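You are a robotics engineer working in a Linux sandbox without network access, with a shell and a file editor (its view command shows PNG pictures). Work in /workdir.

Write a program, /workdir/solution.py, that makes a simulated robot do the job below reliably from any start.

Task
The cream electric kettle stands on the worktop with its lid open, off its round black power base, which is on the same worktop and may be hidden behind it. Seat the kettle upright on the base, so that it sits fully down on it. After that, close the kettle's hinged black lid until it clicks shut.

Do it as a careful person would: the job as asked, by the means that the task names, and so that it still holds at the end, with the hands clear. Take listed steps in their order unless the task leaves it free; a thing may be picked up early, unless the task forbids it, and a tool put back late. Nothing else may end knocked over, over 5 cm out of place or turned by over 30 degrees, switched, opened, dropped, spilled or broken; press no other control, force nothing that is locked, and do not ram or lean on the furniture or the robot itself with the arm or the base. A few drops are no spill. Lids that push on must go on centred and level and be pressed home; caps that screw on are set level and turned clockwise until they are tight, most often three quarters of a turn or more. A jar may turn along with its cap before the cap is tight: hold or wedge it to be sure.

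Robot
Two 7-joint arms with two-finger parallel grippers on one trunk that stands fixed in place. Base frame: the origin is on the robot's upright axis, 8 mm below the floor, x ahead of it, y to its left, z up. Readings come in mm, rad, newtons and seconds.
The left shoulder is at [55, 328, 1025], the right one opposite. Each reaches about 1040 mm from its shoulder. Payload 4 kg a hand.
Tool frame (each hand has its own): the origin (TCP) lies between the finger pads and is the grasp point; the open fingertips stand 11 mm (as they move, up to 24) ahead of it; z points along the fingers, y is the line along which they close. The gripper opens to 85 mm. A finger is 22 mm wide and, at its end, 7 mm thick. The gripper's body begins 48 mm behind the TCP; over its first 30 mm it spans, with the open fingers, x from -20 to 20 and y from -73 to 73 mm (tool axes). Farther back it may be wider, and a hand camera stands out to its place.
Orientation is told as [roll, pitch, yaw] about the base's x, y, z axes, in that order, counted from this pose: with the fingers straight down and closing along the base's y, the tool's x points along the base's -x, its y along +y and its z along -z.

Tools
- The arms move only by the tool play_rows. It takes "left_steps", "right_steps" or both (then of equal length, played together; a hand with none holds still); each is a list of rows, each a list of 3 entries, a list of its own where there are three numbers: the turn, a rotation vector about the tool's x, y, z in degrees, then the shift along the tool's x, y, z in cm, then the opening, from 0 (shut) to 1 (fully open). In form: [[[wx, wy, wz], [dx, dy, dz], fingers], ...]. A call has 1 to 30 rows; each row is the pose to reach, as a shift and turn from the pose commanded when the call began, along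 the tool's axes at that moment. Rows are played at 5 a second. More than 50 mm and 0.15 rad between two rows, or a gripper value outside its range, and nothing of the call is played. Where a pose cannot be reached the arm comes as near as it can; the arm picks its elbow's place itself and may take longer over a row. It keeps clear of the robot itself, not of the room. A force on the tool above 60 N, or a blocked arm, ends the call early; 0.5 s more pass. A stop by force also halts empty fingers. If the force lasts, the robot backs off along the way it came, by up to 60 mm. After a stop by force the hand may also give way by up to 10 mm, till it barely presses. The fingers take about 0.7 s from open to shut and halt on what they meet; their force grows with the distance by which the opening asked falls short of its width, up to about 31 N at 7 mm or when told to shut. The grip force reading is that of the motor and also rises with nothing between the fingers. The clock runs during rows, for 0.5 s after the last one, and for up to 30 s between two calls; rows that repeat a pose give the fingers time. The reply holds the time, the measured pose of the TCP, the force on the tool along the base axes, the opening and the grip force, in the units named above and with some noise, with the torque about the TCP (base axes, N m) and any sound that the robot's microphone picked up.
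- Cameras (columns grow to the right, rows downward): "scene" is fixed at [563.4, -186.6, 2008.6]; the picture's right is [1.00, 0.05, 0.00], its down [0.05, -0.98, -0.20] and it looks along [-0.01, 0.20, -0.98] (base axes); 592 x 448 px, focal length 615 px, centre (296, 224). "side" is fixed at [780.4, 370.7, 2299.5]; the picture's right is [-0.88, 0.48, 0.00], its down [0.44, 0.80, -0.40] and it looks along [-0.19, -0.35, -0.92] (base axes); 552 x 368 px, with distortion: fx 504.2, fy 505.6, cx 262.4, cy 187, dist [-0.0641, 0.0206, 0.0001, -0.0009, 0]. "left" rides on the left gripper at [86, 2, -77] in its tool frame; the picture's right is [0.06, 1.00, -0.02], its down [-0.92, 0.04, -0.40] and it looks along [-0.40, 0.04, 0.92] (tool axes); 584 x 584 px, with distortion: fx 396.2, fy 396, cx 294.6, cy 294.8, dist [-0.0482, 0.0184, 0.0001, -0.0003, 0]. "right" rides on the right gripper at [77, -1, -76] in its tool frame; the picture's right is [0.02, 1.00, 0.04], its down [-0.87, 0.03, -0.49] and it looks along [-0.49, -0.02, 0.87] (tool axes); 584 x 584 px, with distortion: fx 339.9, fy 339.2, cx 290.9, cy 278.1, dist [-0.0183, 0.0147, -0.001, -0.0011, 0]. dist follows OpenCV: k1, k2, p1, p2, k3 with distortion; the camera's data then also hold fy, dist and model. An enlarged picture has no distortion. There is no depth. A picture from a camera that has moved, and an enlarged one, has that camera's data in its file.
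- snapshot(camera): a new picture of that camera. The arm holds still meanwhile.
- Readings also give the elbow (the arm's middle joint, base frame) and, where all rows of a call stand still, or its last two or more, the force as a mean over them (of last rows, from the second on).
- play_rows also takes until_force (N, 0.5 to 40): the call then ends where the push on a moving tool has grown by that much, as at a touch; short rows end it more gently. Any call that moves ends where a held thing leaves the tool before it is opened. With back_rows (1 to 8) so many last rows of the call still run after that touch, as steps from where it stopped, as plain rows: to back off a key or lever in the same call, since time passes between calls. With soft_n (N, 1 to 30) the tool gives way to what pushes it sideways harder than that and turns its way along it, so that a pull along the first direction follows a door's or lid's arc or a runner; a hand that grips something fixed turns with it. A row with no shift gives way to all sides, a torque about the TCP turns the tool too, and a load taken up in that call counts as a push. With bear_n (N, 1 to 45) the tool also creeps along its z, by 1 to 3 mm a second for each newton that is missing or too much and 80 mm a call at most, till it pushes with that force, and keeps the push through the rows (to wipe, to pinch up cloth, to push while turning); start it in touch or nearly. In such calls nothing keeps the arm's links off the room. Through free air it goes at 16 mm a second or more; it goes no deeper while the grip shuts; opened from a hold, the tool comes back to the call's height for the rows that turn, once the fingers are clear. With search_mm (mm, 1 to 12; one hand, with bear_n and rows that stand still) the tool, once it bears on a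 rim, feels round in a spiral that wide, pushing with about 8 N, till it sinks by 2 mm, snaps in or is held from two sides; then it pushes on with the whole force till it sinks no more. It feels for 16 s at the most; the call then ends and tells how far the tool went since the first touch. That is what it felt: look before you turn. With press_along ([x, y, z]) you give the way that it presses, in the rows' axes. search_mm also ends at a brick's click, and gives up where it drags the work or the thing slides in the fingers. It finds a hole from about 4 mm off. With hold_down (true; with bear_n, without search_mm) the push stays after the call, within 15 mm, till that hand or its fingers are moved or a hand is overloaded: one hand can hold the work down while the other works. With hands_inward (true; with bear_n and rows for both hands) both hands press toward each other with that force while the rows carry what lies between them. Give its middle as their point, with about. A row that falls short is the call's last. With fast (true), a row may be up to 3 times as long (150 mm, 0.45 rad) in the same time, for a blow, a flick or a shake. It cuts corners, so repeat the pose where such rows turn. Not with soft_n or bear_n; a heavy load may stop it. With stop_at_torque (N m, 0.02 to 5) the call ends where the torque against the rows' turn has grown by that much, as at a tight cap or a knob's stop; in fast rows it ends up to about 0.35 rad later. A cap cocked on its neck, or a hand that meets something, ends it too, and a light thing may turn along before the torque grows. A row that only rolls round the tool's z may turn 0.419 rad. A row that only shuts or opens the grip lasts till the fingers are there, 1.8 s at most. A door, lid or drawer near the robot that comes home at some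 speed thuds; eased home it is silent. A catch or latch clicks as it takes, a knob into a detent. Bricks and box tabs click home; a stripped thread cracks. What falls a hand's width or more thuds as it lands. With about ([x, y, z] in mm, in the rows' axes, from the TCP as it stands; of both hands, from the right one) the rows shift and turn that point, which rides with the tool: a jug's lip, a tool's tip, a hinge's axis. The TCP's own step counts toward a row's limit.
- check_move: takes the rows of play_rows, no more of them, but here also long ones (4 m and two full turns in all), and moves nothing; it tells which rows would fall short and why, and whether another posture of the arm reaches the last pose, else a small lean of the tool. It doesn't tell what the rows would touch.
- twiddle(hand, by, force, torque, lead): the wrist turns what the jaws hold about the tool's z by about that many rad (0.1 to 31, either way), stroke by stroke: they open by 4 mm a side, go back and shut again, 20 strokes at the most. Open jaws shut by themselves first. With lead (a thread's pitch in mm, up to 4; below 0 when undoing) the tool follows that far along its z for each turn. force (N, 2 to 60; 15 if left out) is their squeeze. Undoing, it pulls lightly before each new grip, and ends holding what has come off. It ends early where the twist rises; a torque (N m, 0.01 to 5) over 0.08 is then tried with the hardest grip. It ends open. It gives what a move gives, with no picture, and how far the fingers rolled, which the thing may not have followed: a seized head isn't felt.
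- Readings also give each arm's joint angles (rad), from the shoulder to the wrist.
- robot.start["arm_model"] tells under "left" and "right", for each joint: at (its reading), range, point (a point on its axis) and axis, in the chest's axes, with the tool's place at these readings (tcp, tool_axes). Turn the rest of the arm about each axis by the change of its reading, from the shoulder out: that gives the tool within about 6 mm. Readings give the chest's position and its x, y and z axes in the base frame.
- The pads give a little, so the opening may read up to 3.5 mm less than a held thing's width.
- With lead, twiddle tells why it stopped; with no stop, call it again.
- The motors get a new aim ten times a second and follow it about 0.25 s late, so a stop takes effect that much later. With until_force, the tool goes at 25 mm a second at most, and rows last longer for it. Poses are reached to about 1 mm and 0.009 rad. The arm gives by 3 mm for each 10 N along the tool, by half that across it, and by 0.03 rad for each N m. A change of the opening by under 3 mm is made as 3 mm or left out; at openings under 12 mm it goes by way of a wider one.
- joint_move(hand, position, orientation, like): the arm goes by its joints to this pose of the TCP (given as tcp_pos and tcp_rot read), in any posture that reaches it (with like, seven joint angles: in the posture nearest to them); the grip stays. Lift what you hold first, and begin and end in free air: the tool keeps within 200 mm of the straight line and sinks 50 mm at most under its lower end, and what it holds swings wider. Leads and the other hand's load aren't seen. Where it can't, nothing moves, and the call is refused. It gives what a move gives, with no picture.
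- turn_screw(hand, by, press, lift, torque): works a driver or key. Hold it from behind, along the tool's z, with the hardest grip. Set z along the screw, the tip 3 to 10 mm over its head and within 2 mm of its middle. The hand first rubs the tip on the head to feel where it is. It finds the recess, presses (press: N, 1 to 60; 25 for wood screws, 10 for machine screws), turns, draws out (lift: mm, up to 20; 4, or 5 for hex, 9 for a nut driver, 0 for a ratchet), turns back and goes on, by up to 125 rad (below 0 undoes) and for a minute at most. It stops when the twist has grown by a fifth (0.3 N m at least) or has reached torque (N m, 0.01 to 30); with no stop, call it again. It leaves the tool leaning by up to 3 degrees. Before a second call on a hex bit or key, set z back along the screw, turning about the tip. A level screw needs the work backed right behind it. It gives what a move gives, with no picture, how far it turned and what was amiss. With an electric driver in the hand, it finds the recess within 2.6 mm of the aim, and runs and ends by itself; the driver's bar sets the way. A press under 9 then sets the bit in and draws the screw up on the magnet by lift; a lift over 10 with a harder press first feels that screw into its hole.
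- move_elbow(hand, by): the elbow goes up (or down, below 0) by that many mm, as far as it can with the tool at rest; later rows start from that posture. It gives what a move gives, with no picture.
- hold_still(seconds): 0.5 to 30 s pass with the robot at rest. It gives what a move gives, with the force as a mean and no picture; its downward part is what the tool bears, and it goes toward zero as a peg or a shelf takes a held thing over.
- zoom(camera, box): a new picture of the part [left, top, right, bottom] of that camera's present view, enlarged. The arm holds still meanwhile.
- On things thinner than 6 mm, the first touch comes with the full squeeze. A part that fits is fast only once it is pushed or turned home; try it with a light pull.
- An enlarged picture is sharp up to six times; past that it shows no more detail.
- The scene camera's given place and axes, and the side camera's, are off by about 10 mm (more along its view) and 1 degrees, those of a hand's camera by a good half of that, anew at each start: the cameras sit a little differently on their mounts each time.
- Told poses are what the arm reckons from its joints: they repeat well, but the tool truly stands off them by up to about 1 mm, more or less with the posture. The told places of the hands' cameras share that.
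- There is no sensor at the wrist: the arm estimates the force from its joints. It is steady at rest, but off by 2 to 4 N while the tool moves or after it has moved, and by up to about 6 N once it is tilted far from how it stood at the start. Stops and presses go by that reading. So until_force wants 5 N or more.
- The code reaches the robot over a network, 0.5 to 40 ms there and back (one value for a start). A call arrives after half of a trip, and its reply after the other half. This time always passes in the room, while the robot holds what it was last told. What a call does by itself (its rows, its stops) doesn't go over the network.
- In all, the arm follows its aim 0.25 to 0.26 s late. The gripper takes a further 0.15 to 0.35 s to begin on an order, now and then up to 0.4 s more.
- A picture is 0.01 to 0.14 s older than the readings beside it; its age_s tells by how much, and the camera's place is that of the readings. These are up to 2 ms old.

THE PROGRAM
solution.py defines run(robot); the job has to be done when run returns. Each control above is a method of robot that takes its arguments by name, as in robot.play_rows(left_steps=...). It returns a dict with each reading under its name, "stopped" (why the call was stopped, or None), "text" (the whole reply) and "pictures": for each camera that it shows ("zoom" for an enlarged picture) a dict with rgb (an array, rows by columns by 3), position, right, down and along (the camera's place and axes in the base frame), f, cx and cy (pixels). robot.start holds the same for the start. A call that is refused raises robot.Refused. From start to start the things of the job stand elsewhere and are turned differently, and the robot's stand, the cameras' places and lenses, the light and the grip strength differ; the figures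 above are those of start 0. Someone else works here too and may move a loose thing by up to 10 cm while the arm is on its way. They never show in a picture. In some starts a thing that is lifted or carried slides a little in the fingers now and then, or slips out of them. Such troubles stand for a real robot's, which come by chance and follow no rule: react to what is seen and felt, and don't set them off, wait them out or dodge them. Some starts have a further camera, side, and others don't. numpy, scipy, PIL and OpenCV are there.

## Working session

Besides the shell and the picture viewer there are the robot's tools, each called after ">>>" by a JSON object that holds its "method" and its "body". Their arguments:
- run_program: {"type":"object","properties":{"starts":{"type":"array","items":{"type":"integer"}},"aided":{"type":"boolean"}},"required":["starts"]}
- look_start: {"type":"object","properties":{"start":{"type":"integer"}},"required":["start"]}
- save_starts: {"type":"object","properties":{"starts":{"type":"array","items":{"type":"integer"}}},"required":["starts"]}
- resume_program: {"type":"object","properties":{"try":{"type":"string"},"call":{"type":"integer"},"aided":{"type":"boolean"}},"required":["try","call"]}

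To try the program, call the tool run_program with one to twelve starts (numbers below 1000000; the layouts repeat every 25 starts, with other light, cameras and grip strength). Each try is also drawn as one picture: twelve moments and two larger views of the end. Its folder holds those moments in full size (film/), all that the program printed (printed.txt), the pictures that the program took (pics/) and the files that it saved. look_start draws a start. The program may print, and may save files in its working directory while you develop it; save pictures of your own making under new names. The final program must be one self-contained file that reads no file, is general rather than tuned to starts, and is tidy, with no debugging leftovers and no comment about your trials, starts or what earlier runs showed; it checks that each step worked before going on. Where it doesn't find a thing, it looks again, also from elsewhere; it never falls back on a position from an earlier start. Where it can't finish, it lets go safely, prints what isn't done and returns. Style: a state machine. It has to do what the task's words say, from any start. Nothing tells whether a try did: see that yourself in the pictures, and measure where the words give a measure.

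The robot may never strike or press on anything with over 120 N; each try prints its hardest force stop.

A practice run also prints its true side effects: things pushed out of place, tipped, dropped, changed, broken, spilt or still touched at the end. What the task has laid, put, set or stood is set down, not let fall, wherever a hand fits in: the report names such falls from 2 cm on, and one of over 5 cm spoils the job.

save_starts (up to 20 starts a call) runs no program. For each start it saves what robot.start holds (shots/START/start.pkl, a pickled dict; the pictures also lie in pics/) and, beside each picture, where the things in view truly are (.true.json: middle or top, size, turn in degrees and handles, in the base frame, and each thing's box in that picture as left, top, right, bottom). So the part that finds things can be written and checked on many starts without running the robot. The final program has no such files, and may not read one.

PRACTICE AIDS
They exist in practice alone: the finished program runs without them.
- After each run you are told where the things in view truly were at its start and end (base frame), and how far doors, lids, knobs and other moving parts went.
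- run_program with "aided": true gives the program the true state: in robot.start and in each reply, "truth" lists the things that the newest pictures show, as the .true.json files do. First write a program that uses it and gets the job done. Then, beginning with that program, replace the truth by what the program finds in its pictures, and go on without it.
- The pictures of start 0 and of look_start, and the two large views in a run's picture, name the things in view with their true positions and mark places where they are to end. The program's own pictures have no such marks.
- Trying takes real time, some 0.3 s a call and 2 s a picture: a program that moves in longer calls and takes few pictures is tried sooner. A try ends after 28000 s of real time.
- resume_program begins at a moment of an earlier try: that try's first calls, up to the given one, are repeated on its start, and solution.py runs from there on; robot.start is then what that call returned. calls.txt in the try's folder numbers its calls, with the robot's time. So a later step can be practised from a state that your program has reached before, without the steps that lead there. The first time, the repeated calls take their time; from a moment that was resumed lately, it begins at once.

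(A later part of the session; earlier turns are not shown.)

>>> {"method": "run_program", "body": {"starts": [100,101,102,103,104,105,106,107,108,109,110,111]}}

```text
start 100: the program ran to its end; ended at 240 s after 163 calls; force stops 0; side effects: none; picture: runs/037_start100/film.png
truly, at the start (base frame, mm): kettle middle [597.0, -11.0, 1016.0], turned 153.0 degrees; kettle base top [841.0, -25.0, 935.0], turned -2.0 degrees; kettle lid middle [577.0, -2.0, 1174.0], turned to 82.0 degrees (shut 0.0, open 82.0); towel warmer door middle [657.0, -429.0, 1117.0], turned to 0.0 degrees (shut 0.0, open 110.0); sponge middle [597.0, 221.0, 934.0]; kettle switch middle [619.0, 86.0, 940.0], turned to 0.0 degrees (shut 0.0, open 14.0)
truly, at the end (base frame, mm): kettle middle [810.0, -23.0, 1032.0], turned 177.0 degrees; kettle base top [841.0, -25.0, 935.0], turned -2.0 degrees; kettle lid middle [838.0, -25.0, 1133.0], turned to -0.0 degrees (shut 0.0, open 82.0); towel warmer door middle [657.0, -429.0, 1117.0], turned to 0.0 degrees (shut 0.0, open 110.0); sponge middle [597.0, 221.0, 934.0]; dish cloth middle [813.0, -434.0, 1259.0], its own corners [[683.0, -294.0, 1259.0], [673.0, -554.0, 1259.0], [935.0, -568.0, 1259.0], [946.0, -308.0, 1261.0]], 100% lying open
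truly, parts that move: kettle lid turns from 0 (shut) to 82 (open) degrees: 82 at the start, -0 to 82 on the way, -0 at the end; towel warmer door turns from 0 (shut) to 110 (open) degrees: 0 at the start, 0 to 0 on the way, 0 at the end; kettle switch turns from 0 (shut) to 14 (open) degrees: 0 at the start, 0 to 0 on the way, 0 at the end; tap spout turns from 0 (shut) to 60 (open) degrees: 0 at the start, 0 to 0 on the way, 0 at the end; soap dispenser pump slides from 0 (shut) to 13 (open) mm: -0 at the start, -0 to -0 on the way, -0 at the end
The kettle is seated on its base.
The lid is shut.

start 101: the program ran to its end; ended at 249 s after 165 calls; force stops 0; side effects: none; picture: runs/037_start101/film.png
truly, at the start (base frame, mm): kettle middle [575.0, -102.0, 1016.0], turned -10.0 degrees; kettle base top [828.0, -154.0, 935.0], turned -7.0 degrees; kettle lid middle [597.0, -105.0, 1174.0], turned to 82.0 degrees (shut 0.0, open 82.0); kettle switch middle [581.0, -201.0, 940.0], turned to 0.0 degrees (shut 0.0, open 14.0); towel warmer door middle [610.0, -541.0, 1117.0], turned to 0.0 degrees (shut 0.0, open 110.0); sponge middle [577.0, 108.0, 934.0]
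truly, at the end (base frame, mm): kettle middle [820.0, -123.0, 1032.0], turned 105.0 degrees; kettle base top [828.0, -154.0, 935.0], turned -7.0 degrees; kettle lid middle [827.0, -150.0, 1133.0], turned to -0.0 degrees (shut 0.0, open 82.0); towel warmer door middle [610.0, -541.0, 1117.0], turned to 0.0 degrees (shut 0.0, open 110.0); sponge middle [577.0, 108.0, 934.0]; dish cloth middle [766.0, -559.0, 1259.0], its own corners [[649.0, -408.0, 1259.0], [616.0, -666.0, 1259.0], [876.0, -703.0, 1259.0], [909.0, -445.0, 1261.0]], 100% lying open
truly, parts that move: kettle lid turns from 0 (shut) to 82 (open) degrees: 82 at the start, -0 to 82 on the way, -0 at the end; kettle switch turns from 0 (shut) to 14 (open) degrees: 0 at the start, 0 to 0 on the way, 0 at the end; towel warmer door turns from 0 (shut) to 110 (open) degrees: 0 at the start, 0 to 0 on the way, 0 at the end; tap spout turns from 0 (shut) to 60 (open) degrees: 0 at the start, 0 to 0 on the way, 0 at the end; soap dispenser pump slides from 0 (shut) to 13 (open) mm: -0 at the start, -0 to -0 on the way, -0 at the end
The kettle is seated on its base.
The lid is shut.

start 102: the program ran to its end; ended at 421 s after 255 calls; force stops 0; side effects: none; picture: runs/037_start102/film.png
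truly, at the start (base frame, mm): kettle middle [649.0, 4.0, 1012.0], turned 9.0 degrees; kettle base top [943.0, 23.0, 930.0], turned -59.0 degrees; kettle lid middle [671.0, 7.0, 1170.0], turned to 82.0 degrees (shut 0.0, open 82.0); towel warmer door middle [704.0, -411.0, 1113.0], turned to 0.0 degrees (shut 0.0, open 110.0); sponge middle [517.0, 217.0, 930.0]; towel warmer switch middle [716.0, -560.0, 948.0], turned to -7.0 degrees (shut -7.0, open 7.0); kettle switch middle [687.0, -88.0, 936.0], turned to -0.0 degrees (shut 0.0, open 14.0); dish cloth middle [860.0, -399.0, 1254.0], its own corners [[716.0, -274.0, 1255.0], [733.0, -534.0, 1255.0], [995.0, -520.0, 1255.0], [978.0, -261.0, 1257.0]], 100% lying open; top right counter drawer middle [724.0, -437.0, 792.0], slid to 0.0 (shut 0.0, open 475.0)
truly, at the end (base frame, mm): kettle middle [927.0, 50.0, 1028.0], turned 123.0 degrees; kettle base top [943.0, 23.0, 930.0], turned -59.0 degrees; kettle lid middle [942.0, 27.0, 1128.0], turned to -0.0 degrees (shut 0.0, open 82.0); towel warmer door middle [704.0, -411.0, 1113.0], turned to 0.0 degrees (shut 0.0, open 110.0); sponge middle [517.0, 217.0, 930.0]
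truly, parts that move: kettle lid turns from 0 (shut) to 82 (open) degrees: 82 at the start, -0 to 82 on the way, -0 at the end; towel warmer door turns from 0 (shut) to 110 (open) degrees: 0 at the start, 0 to 0 on the way, 0 at the end; towel warmer switch turns from -7 (shut) to 7 (open) degrees: -7 at the start, -7 to -7 on the way, -7 at the end; kettle switch turns from 0 (shut) to 14 (open) degrees: -0 at the start, -0 to -0 on the way, 0 at the end; top right counter drawer slides from 0 (shut) to 475 (open) mm: 0 at the start, 0 to 0 on the way, 0 at the end; tap spout turns from 0 (shut) to 60 (open) degrees: 0 at the start, 0 to 0 on the way, 0 at the end; soap dispenser pump slides from 0 (shut) to 12 (open) mm: -0 at the start, -0 to -0 on the way, -0 at the end; tap lever turns from 0 (shut) to 40 (open) degrees: 0 at the start, 0 to 0 on the way, 0 at the end
Setback in carry: the kettle slid too far in the hand
The kettle is seated on its base.
The lid is shut.

start 103: the program ran to its end; ended at 363 s after 238 calls; force stops 0; side effects: none; picture: runs/037_start103/film.png
truly, at the start (base frame, mm): kettle middle [672.0, -66.0, 998.0], turned -5.0 degrees; kettle base top [978.0, -108.0, 917.0], turned 71.0 degrees; kettle lid middle [693.0, -67.0, 1157.0], turned to 82.0 degrees (shut 0.0, open 82.0); towel warmer door middle [658.0, -477.0, 1099.0], turned to 0.0 degrees (shut 0.0, open 110.0); sponge middle [622.0, 172.0, 917.0]; kettle switch middle [687.0, -164.0, 922.0], turned to -0.0 degrees (shut 0.0, open 14.0); towel warmer switch middle [642.0, -625.0, 934.0], turned to -7.0 degrees (shut -7.0, open 7.0)
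truly, at the end (base frame, mm): kettle middle [961.0, -82.0, 1014.0], turned 124.0 degrees; kettle base top [978.0, -108.0, 917.0], turned 71.0 degrees; kettle lid middle [976.0, -105.0, 1115.0], turned to -0.0 degrees (shut 0.0, open 82.0); towel warmer door middle [658.0, -477.0, 1099.0], turned to 0.0 degrees (shut 0.0, open 110.0); sponge middle [622.0, 172.0, 917.0]; dish cloth middle [814.0, -495.0, 1241.0], its own corners [[696.0, -344.0, 1242.0], [664.0, -603.0, 1242.0], [924.0, -639.0, 1241.0], [957.0, -381.0, 1243.0]], 100% lying open
truly, parts that move: kettle lid turns from 0 (shut) to 82 (open) degrees: 82 at the start, -0 to 82 on the way, -0 at the end; towel warmer door turns from 0 (shut) to 110 (open) degrees: 0 at the start, 0 to 0 on the way, 0 at the end; kettle switch turns from 0 (shut) to 14 (open) degrees: -0 at the start, -0 to -0 on the way, 0 at the end; towel warmer switch turns from -7 (shut) to 7 (open) degrees: -7 at the start, -7 to -7 on the way, -7 at the end; top right counter drawer slides from 0 (shut) to 475 (open) mm: 0 at the start, 0 to 0 on the way, 0 at the end; soap dispenser pump slides from 0 (shut) to 13 (open) mm: -0 at the start, -0 to -0 on the way, -0 at the end
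The kettle is seated on its base.
The lid is shut.

start 104: the program ran to its end; ended at 242 s after 167 calls; force stops 0; side effects: none; picture: runs/037_start104/film.png
truly, at the start (base frame, mm): kettle middle [581.0, 1.0, 1001.0], turned -165.0 degrees; kettle base top [846.0, -22.0, 919.0], turned 1.0 degrees; kettle lid middle [560.0, -6.0, 1159.0], turned to 82.0 degrees (shut 0.0, open 82.0); sponge middle [541.0, 171.0, 919.0]; towel warmer door middle [680.0, -434.0, 1102.0], turned to 0.0 degrees (shut 0.0, open 110.0); kettle switch middle [533.0, 88.0, 925.0], turned to 0.0 degrees (shut 0.0, open 14.0); towel warmer switch middle [683.0, -583.0, 937.0], turned to -7.0 degrees (shut -7.0, open 7.0)
truly, at the end (base frame, mm): kettle middle [816.0, -30.0, 1017.0], turned -165.0 degrees; kettle base top [846.0, -22.0, 919.0], turned 1.0 degrees; kettle lid middle [843.0, -24.0, 1118.0], turned to -0.0 degrees (shut 0.0, open 82.0); towel warmer door middle [680.0, -434.0, 1102.0], turned to 0.0 degrees (shut 0.0, open 110.0); sponge middle [541.0, 171.0, 919.0]; dish cloth middle [837.0, -432.0, 1244.0], its own corners [[701.0, -298.0, 1244.0], [701.0, -558.0, 1244.0], [964.0, -561.0, 1244.0], [964.0, -301.0, 1246.0]], 100% lying open
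truly, parts that move: kettle lid turns from 0 (shut) to 82 (open) degrees: 82 at the start, -0 to 82 on the way, -0 at the end; towel warmer door turns from 0 (shut) to 110 (open) degrees: 0 at the start, 0 to 0 on the way, 0 at the end; kettle switch turns from 0 (shut) to 14 (open) degrees: 0 at the start, 0 to 0 on the way, 0 at the end; towel warmer switch turns from -7 (shut) to 7 (open) degrees: -7 at the start, -7 to -7 on the way, -7 at the end; soap dispenser pump slides from 0 (shut) to 13 (open) mm: -0 at the start, -0 to -0 on the way, -0 at the end
The kettle is seated on its base.
The lid is shut.

start 105: the program ran to its end; ended at 266 s after 171 calls; force stops 0; side effects: none; picture: runs/037_start105/film.png
truly, at the start (base frame, mm): kettle middle [606.0, 24.0, 1003.0], turned 152.0 degrees; kettle base top [870.0, 13.0, 922.0], turned 0.0 degrees; kettle lid middle [587.0, 34.0, 1162.0], turned to 82.0 degrees (shut 0.0, open 82.0); towel warmer door middle [696.0, -395.0, 1105.0], turned to 0.0 degrees (shut 0.0, open 110.0); sponge middle [564.0, 234.0, 922.0]; towel warmer switch middle [695.0, -544.0, 940.0], turned to -7.0 degrees (shut -7.0, open 7.0); dish cloth middle [852.0, -396.0, 1246.0], its own corners [[719.0, -259.0, 1247.0], [715.0, -519.0, 1247.0], [977.0, -527.0, 1247.0], [982.0, -267.0, 1248.0]], 100% lying open; kettle switch middle [631.0, 120.0, 928.0], turned to -0.0 degrees (shut 0.0, open 14.0); top right counter drawer middle [714.0, -422.0, 784.0], slid to 0.0 (shut 0.0, open 475.0)
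truly, at the end (base frame, mm): kettle middle [857.0, 41.0, 1019.0], turned 115.0 degrees; kettle base top [870.0, 13.0, 922.0], turned 0.0 degrees; kettle lid middle [868.0, 16.0, 1120.0], turned to -0.0 degrees (shut 0.0, open 82.0); towel warmer door middle [696.0, -395.0, 1105.0], turned to 0.0 degrees (shut 0.0, open 110.0); sponge middle [564.0, 234.0, 922.0]; dish cloth middle [852.0, -396.0, 1246.0], its own corners [[719.0, -259.0, 1247.0], [715.0, -519.0, 1247.0], [977.0, -527.0, 1247.0], [982.0, -267.0, 1248.0]], 100% lying open
truly, parts that move: kettle lid turns from 0 (shut) to 82 (open) degrees: 82 at the start, -0 to 82 on the way, -0 at the end; towel warmer door turns from 0 (shut) to 110 (open) degrees: 0 at the start, 0 to 0 on the way, 0 at the end; towel warmer switch turns from -7 (shut) to 7 (open) degrees: -7 at the start, -7 to -7 on the way, -7 at the end; kettle switch turns from 0 (shut) to 14 (open) degrees: -0 at the start, -0 to -0 on the way, 0 at the end; top right counter drawer slides from 0 (shut) to 475 (open) mm: 0 at the start, 0 to 0 on the way, 0 at the end; soap dispenser pump slides from 0 (shut) to 14 (open) mm: -0 at the start, -0 to -0 on the way, -0 at the end
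The kettle is seated on its base.
The lid is shut.

start 106: the program ran to its end; ended at 236 s after 166 calls; force stops 0; side effects: none; picture: runs/037_start106/film.png
truly, at the start (base frame, mm): kettle middle [593.0, 49.0, 1010.0], turned -155.0 degrees; kettle base top [869.0, 56.0, 929.0], turned 4.0 degrees; kettle lid middle [574.0, 40.0, 1168.0], turned to 82.0 degrees (shut 0.0, open 82.0); towel warmer door middle [729.0, -365.0, 1111.0], turned to 0.0 degrees (shut 0.0, open 110.0); sponge middle [605.0, 230.0, 928.0]; kettle switch middle [531.0, 127.0, 934.0], turned to 0.0 degrees (shut 0.0, open 14.0); dish cloth middle [885.0, -353.0, 1253.0], its own corners [[741.0, -227.0, 1253.0], [758.0, -487.0, 1253.0], [1020.0, -474.0, 1253.0], [1004.0, -214.0, 1255.0]], 100% lying open; top right counter drawer middle [749.0, -390.0, 790.0], slid to 0.0 (shut 0.0, open 475.0)
truly, at the end (base frame, mm): kettle middle [841.0, 44.0, 1026.0], turned -156.0 degrees; kettle base top [869.0, 56.0, 929.0], turned 4.0 degrees; kettle lid middle [866.0, 55.0, 1127.0], turned to -0.0 degrees (shut 0.0, open 82.0); towel warmer door middle [729.0, -365.0, 1111.0], turned to 0.0 degrees (shut 0.0, open 110.0); sponge middle [605.0, 230.0, 928.0]
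truly, parts that move: kettle lid turns from 0 (shut) to 82 (open) degrees: 82 at the start, -0 to 82 on the way, -0 at the end; towel warmer door turns from 0 (shut) to 110 (open) degrees: 0 at the start, 0 to 0 on the way, 0 at the end; kettle switch turns from 0 (shut) to 14 (open) degrees: 0 at the start, 0 to 0 on the way, 0 at the end; top right counter drawer slides from 0 (shut) to 475 (open) mm: 0 at the start, 0 to 0 on the way, 0 at the end; soap dispenser pump slides from 0 (shut) to 13 (open) mm: -0 at the start, -0 to -0 on the way, -0 at the end
The kettle is seated on its base.
The lid is shut.

start 107: the program ran to its end; ended at 265 s after 165 calls; force stops 0; side effects: none; picture: runs/037_start107/film.png
truly, at the start (base frame, mm): kettle middle [644.0, -56.0, 1016.0], turned 175.0 degrees; kettle base top [865.0, -79.0, 935.0], turned -3.0 degrees; kettle lid middle [622.0, -54.0, 1175.0], turned to 82.0 degrees (shut 0.0, open 82.0); towel warmer door middle [670.0, -477.0, 1117.0], turned to 0.0 degrees (shut 0.0, open 110.0); sponge middle [576.0, 145.0, 935.0]; towel warmer switch middle [662.0, -626.0, 952.0], turned to -7.0 degrees (shut -7.0, open 7.0); dish cloth middle [826.0, -487.0, 1259.0], its own corners [[700.0, -343.0, 1260.0], [682.0, -603.0, 1260.0], [945.0, -624.0, 1259.0], [963.0, -365.0, 1261.0]], 100% lying open; top right counter drawer middle [687.0, -506.0, 796.0], slid to 0.0 (shut 0.0, open 475.0); kettle switch middle [629.0, 43.0, 940.0], turned to -0.0 degrees (shut 0.0, open 14.0)
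truly, at the end (base frame, mm): kettle middle [840.0, -59.0, 1032.0], turned 141.0 degrees; kettle base top [865.0, -79.0, 935.0], turned -3.0 degrees; kettle lid middle [862.0, -77.0, 1133.0], turned to -0.0 degrees (shut 0.0, open 82.0); towel warmer door middle [670.0, -477.0, 1117.0], turned to 0.0 degrees (shut 0.0, open 110.0); sponge middle [576.0, 145.0, 935.0]
truly, parts that move: kettle lid turns from 0 (shut) to 82 (open) degrees: 82 at the start, -0 to 82 on the way, -0 at the end; towel warmer door turns from 0 (shut) to 110 (open) degrees: 0 at the start, 0 to 0 on the way, 0 at the end; towel warmer switch turns from -7 (shut) to 7 (open) degrees: -7 at the start, -7 to -7 on the way, -7 at the end; top right counter drawer slides from 0 (shut) to 475 (open) mm: 0 at the start, 0 to 0 on the way, 0 at the end; kettle switch turns from 0 (shut) to 14 (open) degrees: -0 at the start, -0 to -0 on the way, 0 at the end; tap spout turns from 0 (shut) to 60 (open) degrees: 0 at the start, 0 to 0 on the way, 0 at the end; soap dispenser pump slides from 0 (shut) to 14 (open) mm: -0 at the start, -0 to -0 on the way, -0 at the end
The kettle is seated on its base.
The lid is shut.

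start 108: the program ran to its end; ended at 248 s after 170 calls; force stops 0; side effects: none; picture: runs/037_start108/film.png
truly, at the start (base frame, mm): kettle middle [579.0, -15.0, 1005.0], turned 166.0 degrees; kettle base top [850.0, -46.0, 924.0], turned -4.0 degrees; kettle lid middle [558.0, -11.0, 1163.0], turned to 82.0 degrees (shut 0.0, open 82.0); towel warmer door middle [649.0, -442.0, 1106.0], turned to 0.0 degrees (shut 0.0, open 110.0); sponge middle [599.0, 182.0, 923.0]; kettle switch middle [579.0, 84.0, 929.0], turned to -0.0 degrees (shut 0.0, open 14.0)
truly, at the end (base frame, mm): kettle middle [818.0, -50.0, 1021.0], turned -174.0 degrees; kettle base top [850.0, -46.0, 924.0], turned -4.0 degrees; kettle lid middle [845.0, -48.0, 1122.0], turned to -0.0 degrees (shut 0.0, open 82.0); towel warmer door middle [649.0, -442.0, 1106.0], turned to 0.0 degrees (shut 0.0, open 110.0); sponge middle [599.0, 182.0, 923.0]; dish cloth middle [805.0, -454.0, 1248.0], its own corners [[681.0, -308.0, 1248.0], [660.0, -568.0, 1248.0], [921.0, -593.0, 1248.0], [943.0, -334.0, 1250.0]], 100% lying open
truly, parts that move: kettle lid turns from 0 (shut) to 82 (open) degrees: 82 at the start, -0 to 82 on the way, -0 at the end; towel warmer door turns from 0 (shut) to 110 (open) degrees: 0 at the start, 0 to 0 on the way, 0 at the end; kettle switch turns from 0 (shut) to 14 (open) degrees: -0 at the start, -0 to -0 on the way, 0 at the end; soap dispenser pump slides from 0 (shut) to 13 (open) mm: -0 at the start, -0 to -0 on the way, -0 at the end
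The kettle is seated on its base.
The lid is shut.

start 109: the program ran to its end; ended at 326 s after 195 calls; force stops 0; side effects: none; picture: runs/037_start109/film.png
truly, at the start (base frame, mm): kettle middle [678.0, -47.0, 1018.0], turned -10.0 degrees; kettle base top [911.0, -56.0, 936.0], turned -79.0 degrees; kettle lid middle [700.0, -50.0, 1176.0], turned to 82.0 degrees (shut 0.0, open 82.0); sponge middle [561.0, 149.0, 936.0]; towel warmer door middle [711.0, -463.0, 1119.0], turned to 0.0 degrees (shut 0.0, open 110.0); kettle switch middle [686.0, -146.0, 942.0], turned to 0.0 degrees (shut 0.0, open 14.0)
truly, at the end (base frame, mm): kettle middle [893.0, -33.0, 1034.0], turned 132.0 degrees; kettle lid middle [911.0, -54.0, 1135.0], turned to -0.0 degrees (shut 0.0, open 82.0); towel warmer door middle [711.0, -463.0, 1119.0], turned to 0.0 degrees (shut 0.0, open 110.0); sponge middle [561.0, 149.0, 936.0]
truly, parts that move: kettle lid turns from 0 (shut) to 82 (open) degrees: 82 at the start, -0 to 82 on the way, -0 at the end; towel warmer door turns from 0 (shut) to 110 (open) degrees: 0 at the start, 0 to 0 on the way, 0 at the end; kettle switch turns from 0 (shut) to 14 (open) degrees: 0 at the start, 0 to 0 on the way, 0 at the end; tap spout turns from 0 (shut) to 60 (open) degrees: 0 at the start, 0 to 0 on the way, 0 at the end; soap dispenser pump slides from 0 (shut) to 14 (open) mm: -0 at the start, -0 to -0 on the way, -0 at the end
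The kettle is seated on its base.
The lid is shut.

start 110: the program ran to its end; ended at 249 s after 166 calls; force stops 0; side effects: none; picture: runs/037_start110/film.png
truly, at the start (base frame, mm): kettle middle [618.0, -2.0, 1004.0], turned 176.0 degrees; kettle base top [871.0, -14.0, 923.0], turned -1.0 degrees; kettle lid middle [596.0, 0.0, 1162.0], turned to 82.0 degrees (shut 0.0, open 82.0); towel warmer door middle [694.0, -421.0, 1105.0], turned to 0.0 degrees (shut 0.0, open 110.0); towel warmer switch middle [693.0, -570.0, 940.0], turned to -7.0 degrees (shut -7.0, open 7.0); sponge middle [645.0, 214.0, 922.0]; dish cloth middle [851.0, -423.0, 1247.0], its own corners [[719.0, -286.0, 1247.0], [713.0, -546.0, 1248.0], [975.0, -555.0, 1247.0], [981.0, -295.0, 1249.0]], 100% lying open; kettle switch middle [602.0, 96.0, 928.0], turned to 0.0 degrees (shut 0.0, open 14.0); top right counter drawer middle [713.0, -449.0, 784.0], slid to 0.0 (shut 0.0, open 475.0)
truly, at the end (base frame, mm): kettle middle [841.0, -22.0, 1020.0], turned -165.0 degrees; kettle base top [871.0, -14.0, 923.0], turned -1.0 degrees; kettle lid middle [868.0, -16.0, 1121.0], turned to -0.0 degrees (shut 0.0, open 82.0); towel warmer door middle [694.0, -421.0, 1105.0], turned to 0.0 degrees (shut 0.0, open 110.0); sponge middle [645.0, 214.0, 922.0]; dish cloth middle [851.0, -423.0, 1247.0], its own corners [[719.0, -286.0, 1247.0], [713.0, -546.0, 1248.0], [975.0, -555.0, 1247.0], [981.0, -295.0, 1249.0]], 100% lying open
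truly, parts that move: kettle lid turns from 0 (shut) to 82 (open) degrees: 82 at the start, -0 to 82 on the way, -0 at the end; towel warmer door turns from 0 (shut) to 110 (open) degrees: 0 at the start, 0 to 0 on the way, 0 at the end; towel warmer switch turns from -7 (shut) to 7 (open) degrees: -7 at the start, -7 to -7 on the way, -7 at the end; kettle switch turns from 0 (shut) to 14 (open) degrees: 0 at the start, 0 to 0 on the way, 0 at the end; top right counter drawer slides from 0 (shut) to 475 (open) mm: 0 at the start, 0 to 0 on the way, 0 at the end; soap dispenser pump slides from 0 (shut) to 12 (open) mm: -0 at the start, -0 to -0 on the way, -0 at the end
The kettle is seated on its base.
The lid is shut.

start 111: the program ran to its end; ended at 246 s after 156 calls; force stops 0; side effects: none; picture: runs/037_start111/film.png
truly, at the start (base frame, mm): kettle middle [574.0, 3.0, 1011.0], turned -151.0 degrees; kettle base top [853.0, -27.0, 929.0], turned -2.0 degrees; kettle lid middle [555.0, -8.0, 1169.0], turned to 82.0 degrees (shut 0.0, open 82.0); towel warmer door middle [669.0, -431.0, 1112.0], turned to 0.0 degrees (shut 0.0, open 110.0); sponge middle [566.0, 188.0, 929.0]; towel warmer switch middle [665.0, -580.0, 947.0], turned to -7.0 degrees (shut -7.0, open 7.0); kettle switch middle [507.0, 76.0, 935.0], turned to 0.0 degrees (shut 0.0, open 14.0); dish cloth middle [825.0, -436.0, 1253.0], its own corners [[696.0, -296.0, 1254.0], [684.0, -556.0, 1254.0], [947.0, -570.0, 1254.0], [958.0, -311.0, 1256.0]], 100% lying open; top right counter drawer middle [686.0, -459.0, 791.0], slid to 0.0 (shut 0.0, open 475.0)
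truly, at the end (base frame, mm): kettle middle [826.0, -43.0, 1027.0], turned -147.0 degrees; kettle base top [853.0, -27.0, 929.0], turned -2.0 degrees; kettle lid middle [850.0, -28.0, 1127.0], turned to -0.0 degrees (shut 0.0, open 82.0); towel warmer door middle [669.0, -431.0, 1112.0], turned to 0.0 degrees (shut 0.0, open 110.0); sponge middle [566.0, 188.0, 929.0]; dish cloth middle [825.0, -436.0, 1253.0], its own corners [[696.0, -296.0, 1254.0], [684.0, -556.0, 1254.0], [947.0, -570.0, 1254.0], [958.0, -311.0, 1256.0]], 100% lying open
truly, parts that move: kettle lid turns from 0 (shut) to 82 (open) degrees: 82 at the start, -0 to 82 on the way, -0 at the end; towel warmer door turns from 0 (shut) to 110 (open) degrees: 0 at the start, 0 to 0 on the way, 0 at the end; towel warmer switch turns from -7 (shut) to 7 (open) degrees: -7 at the start, -7 to -7 on the way, -7 at the end; kettle switch turns from 0 (shut) to 14 (open) degrees: 0 at the start, 0 to 0 on the way, 0 at the end; top right counter drawer slides from 0 (shut) to 475 (open) mm: 0 at the start, 0 to 0 on the way, 0 at the end; soap dispenser pump slides from 0 (shut) to 12 (open) mm: -0 at the start, -0 to -0 on the way, -0 at the end
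The kettle is seated on its base.
The lid is shut.
```

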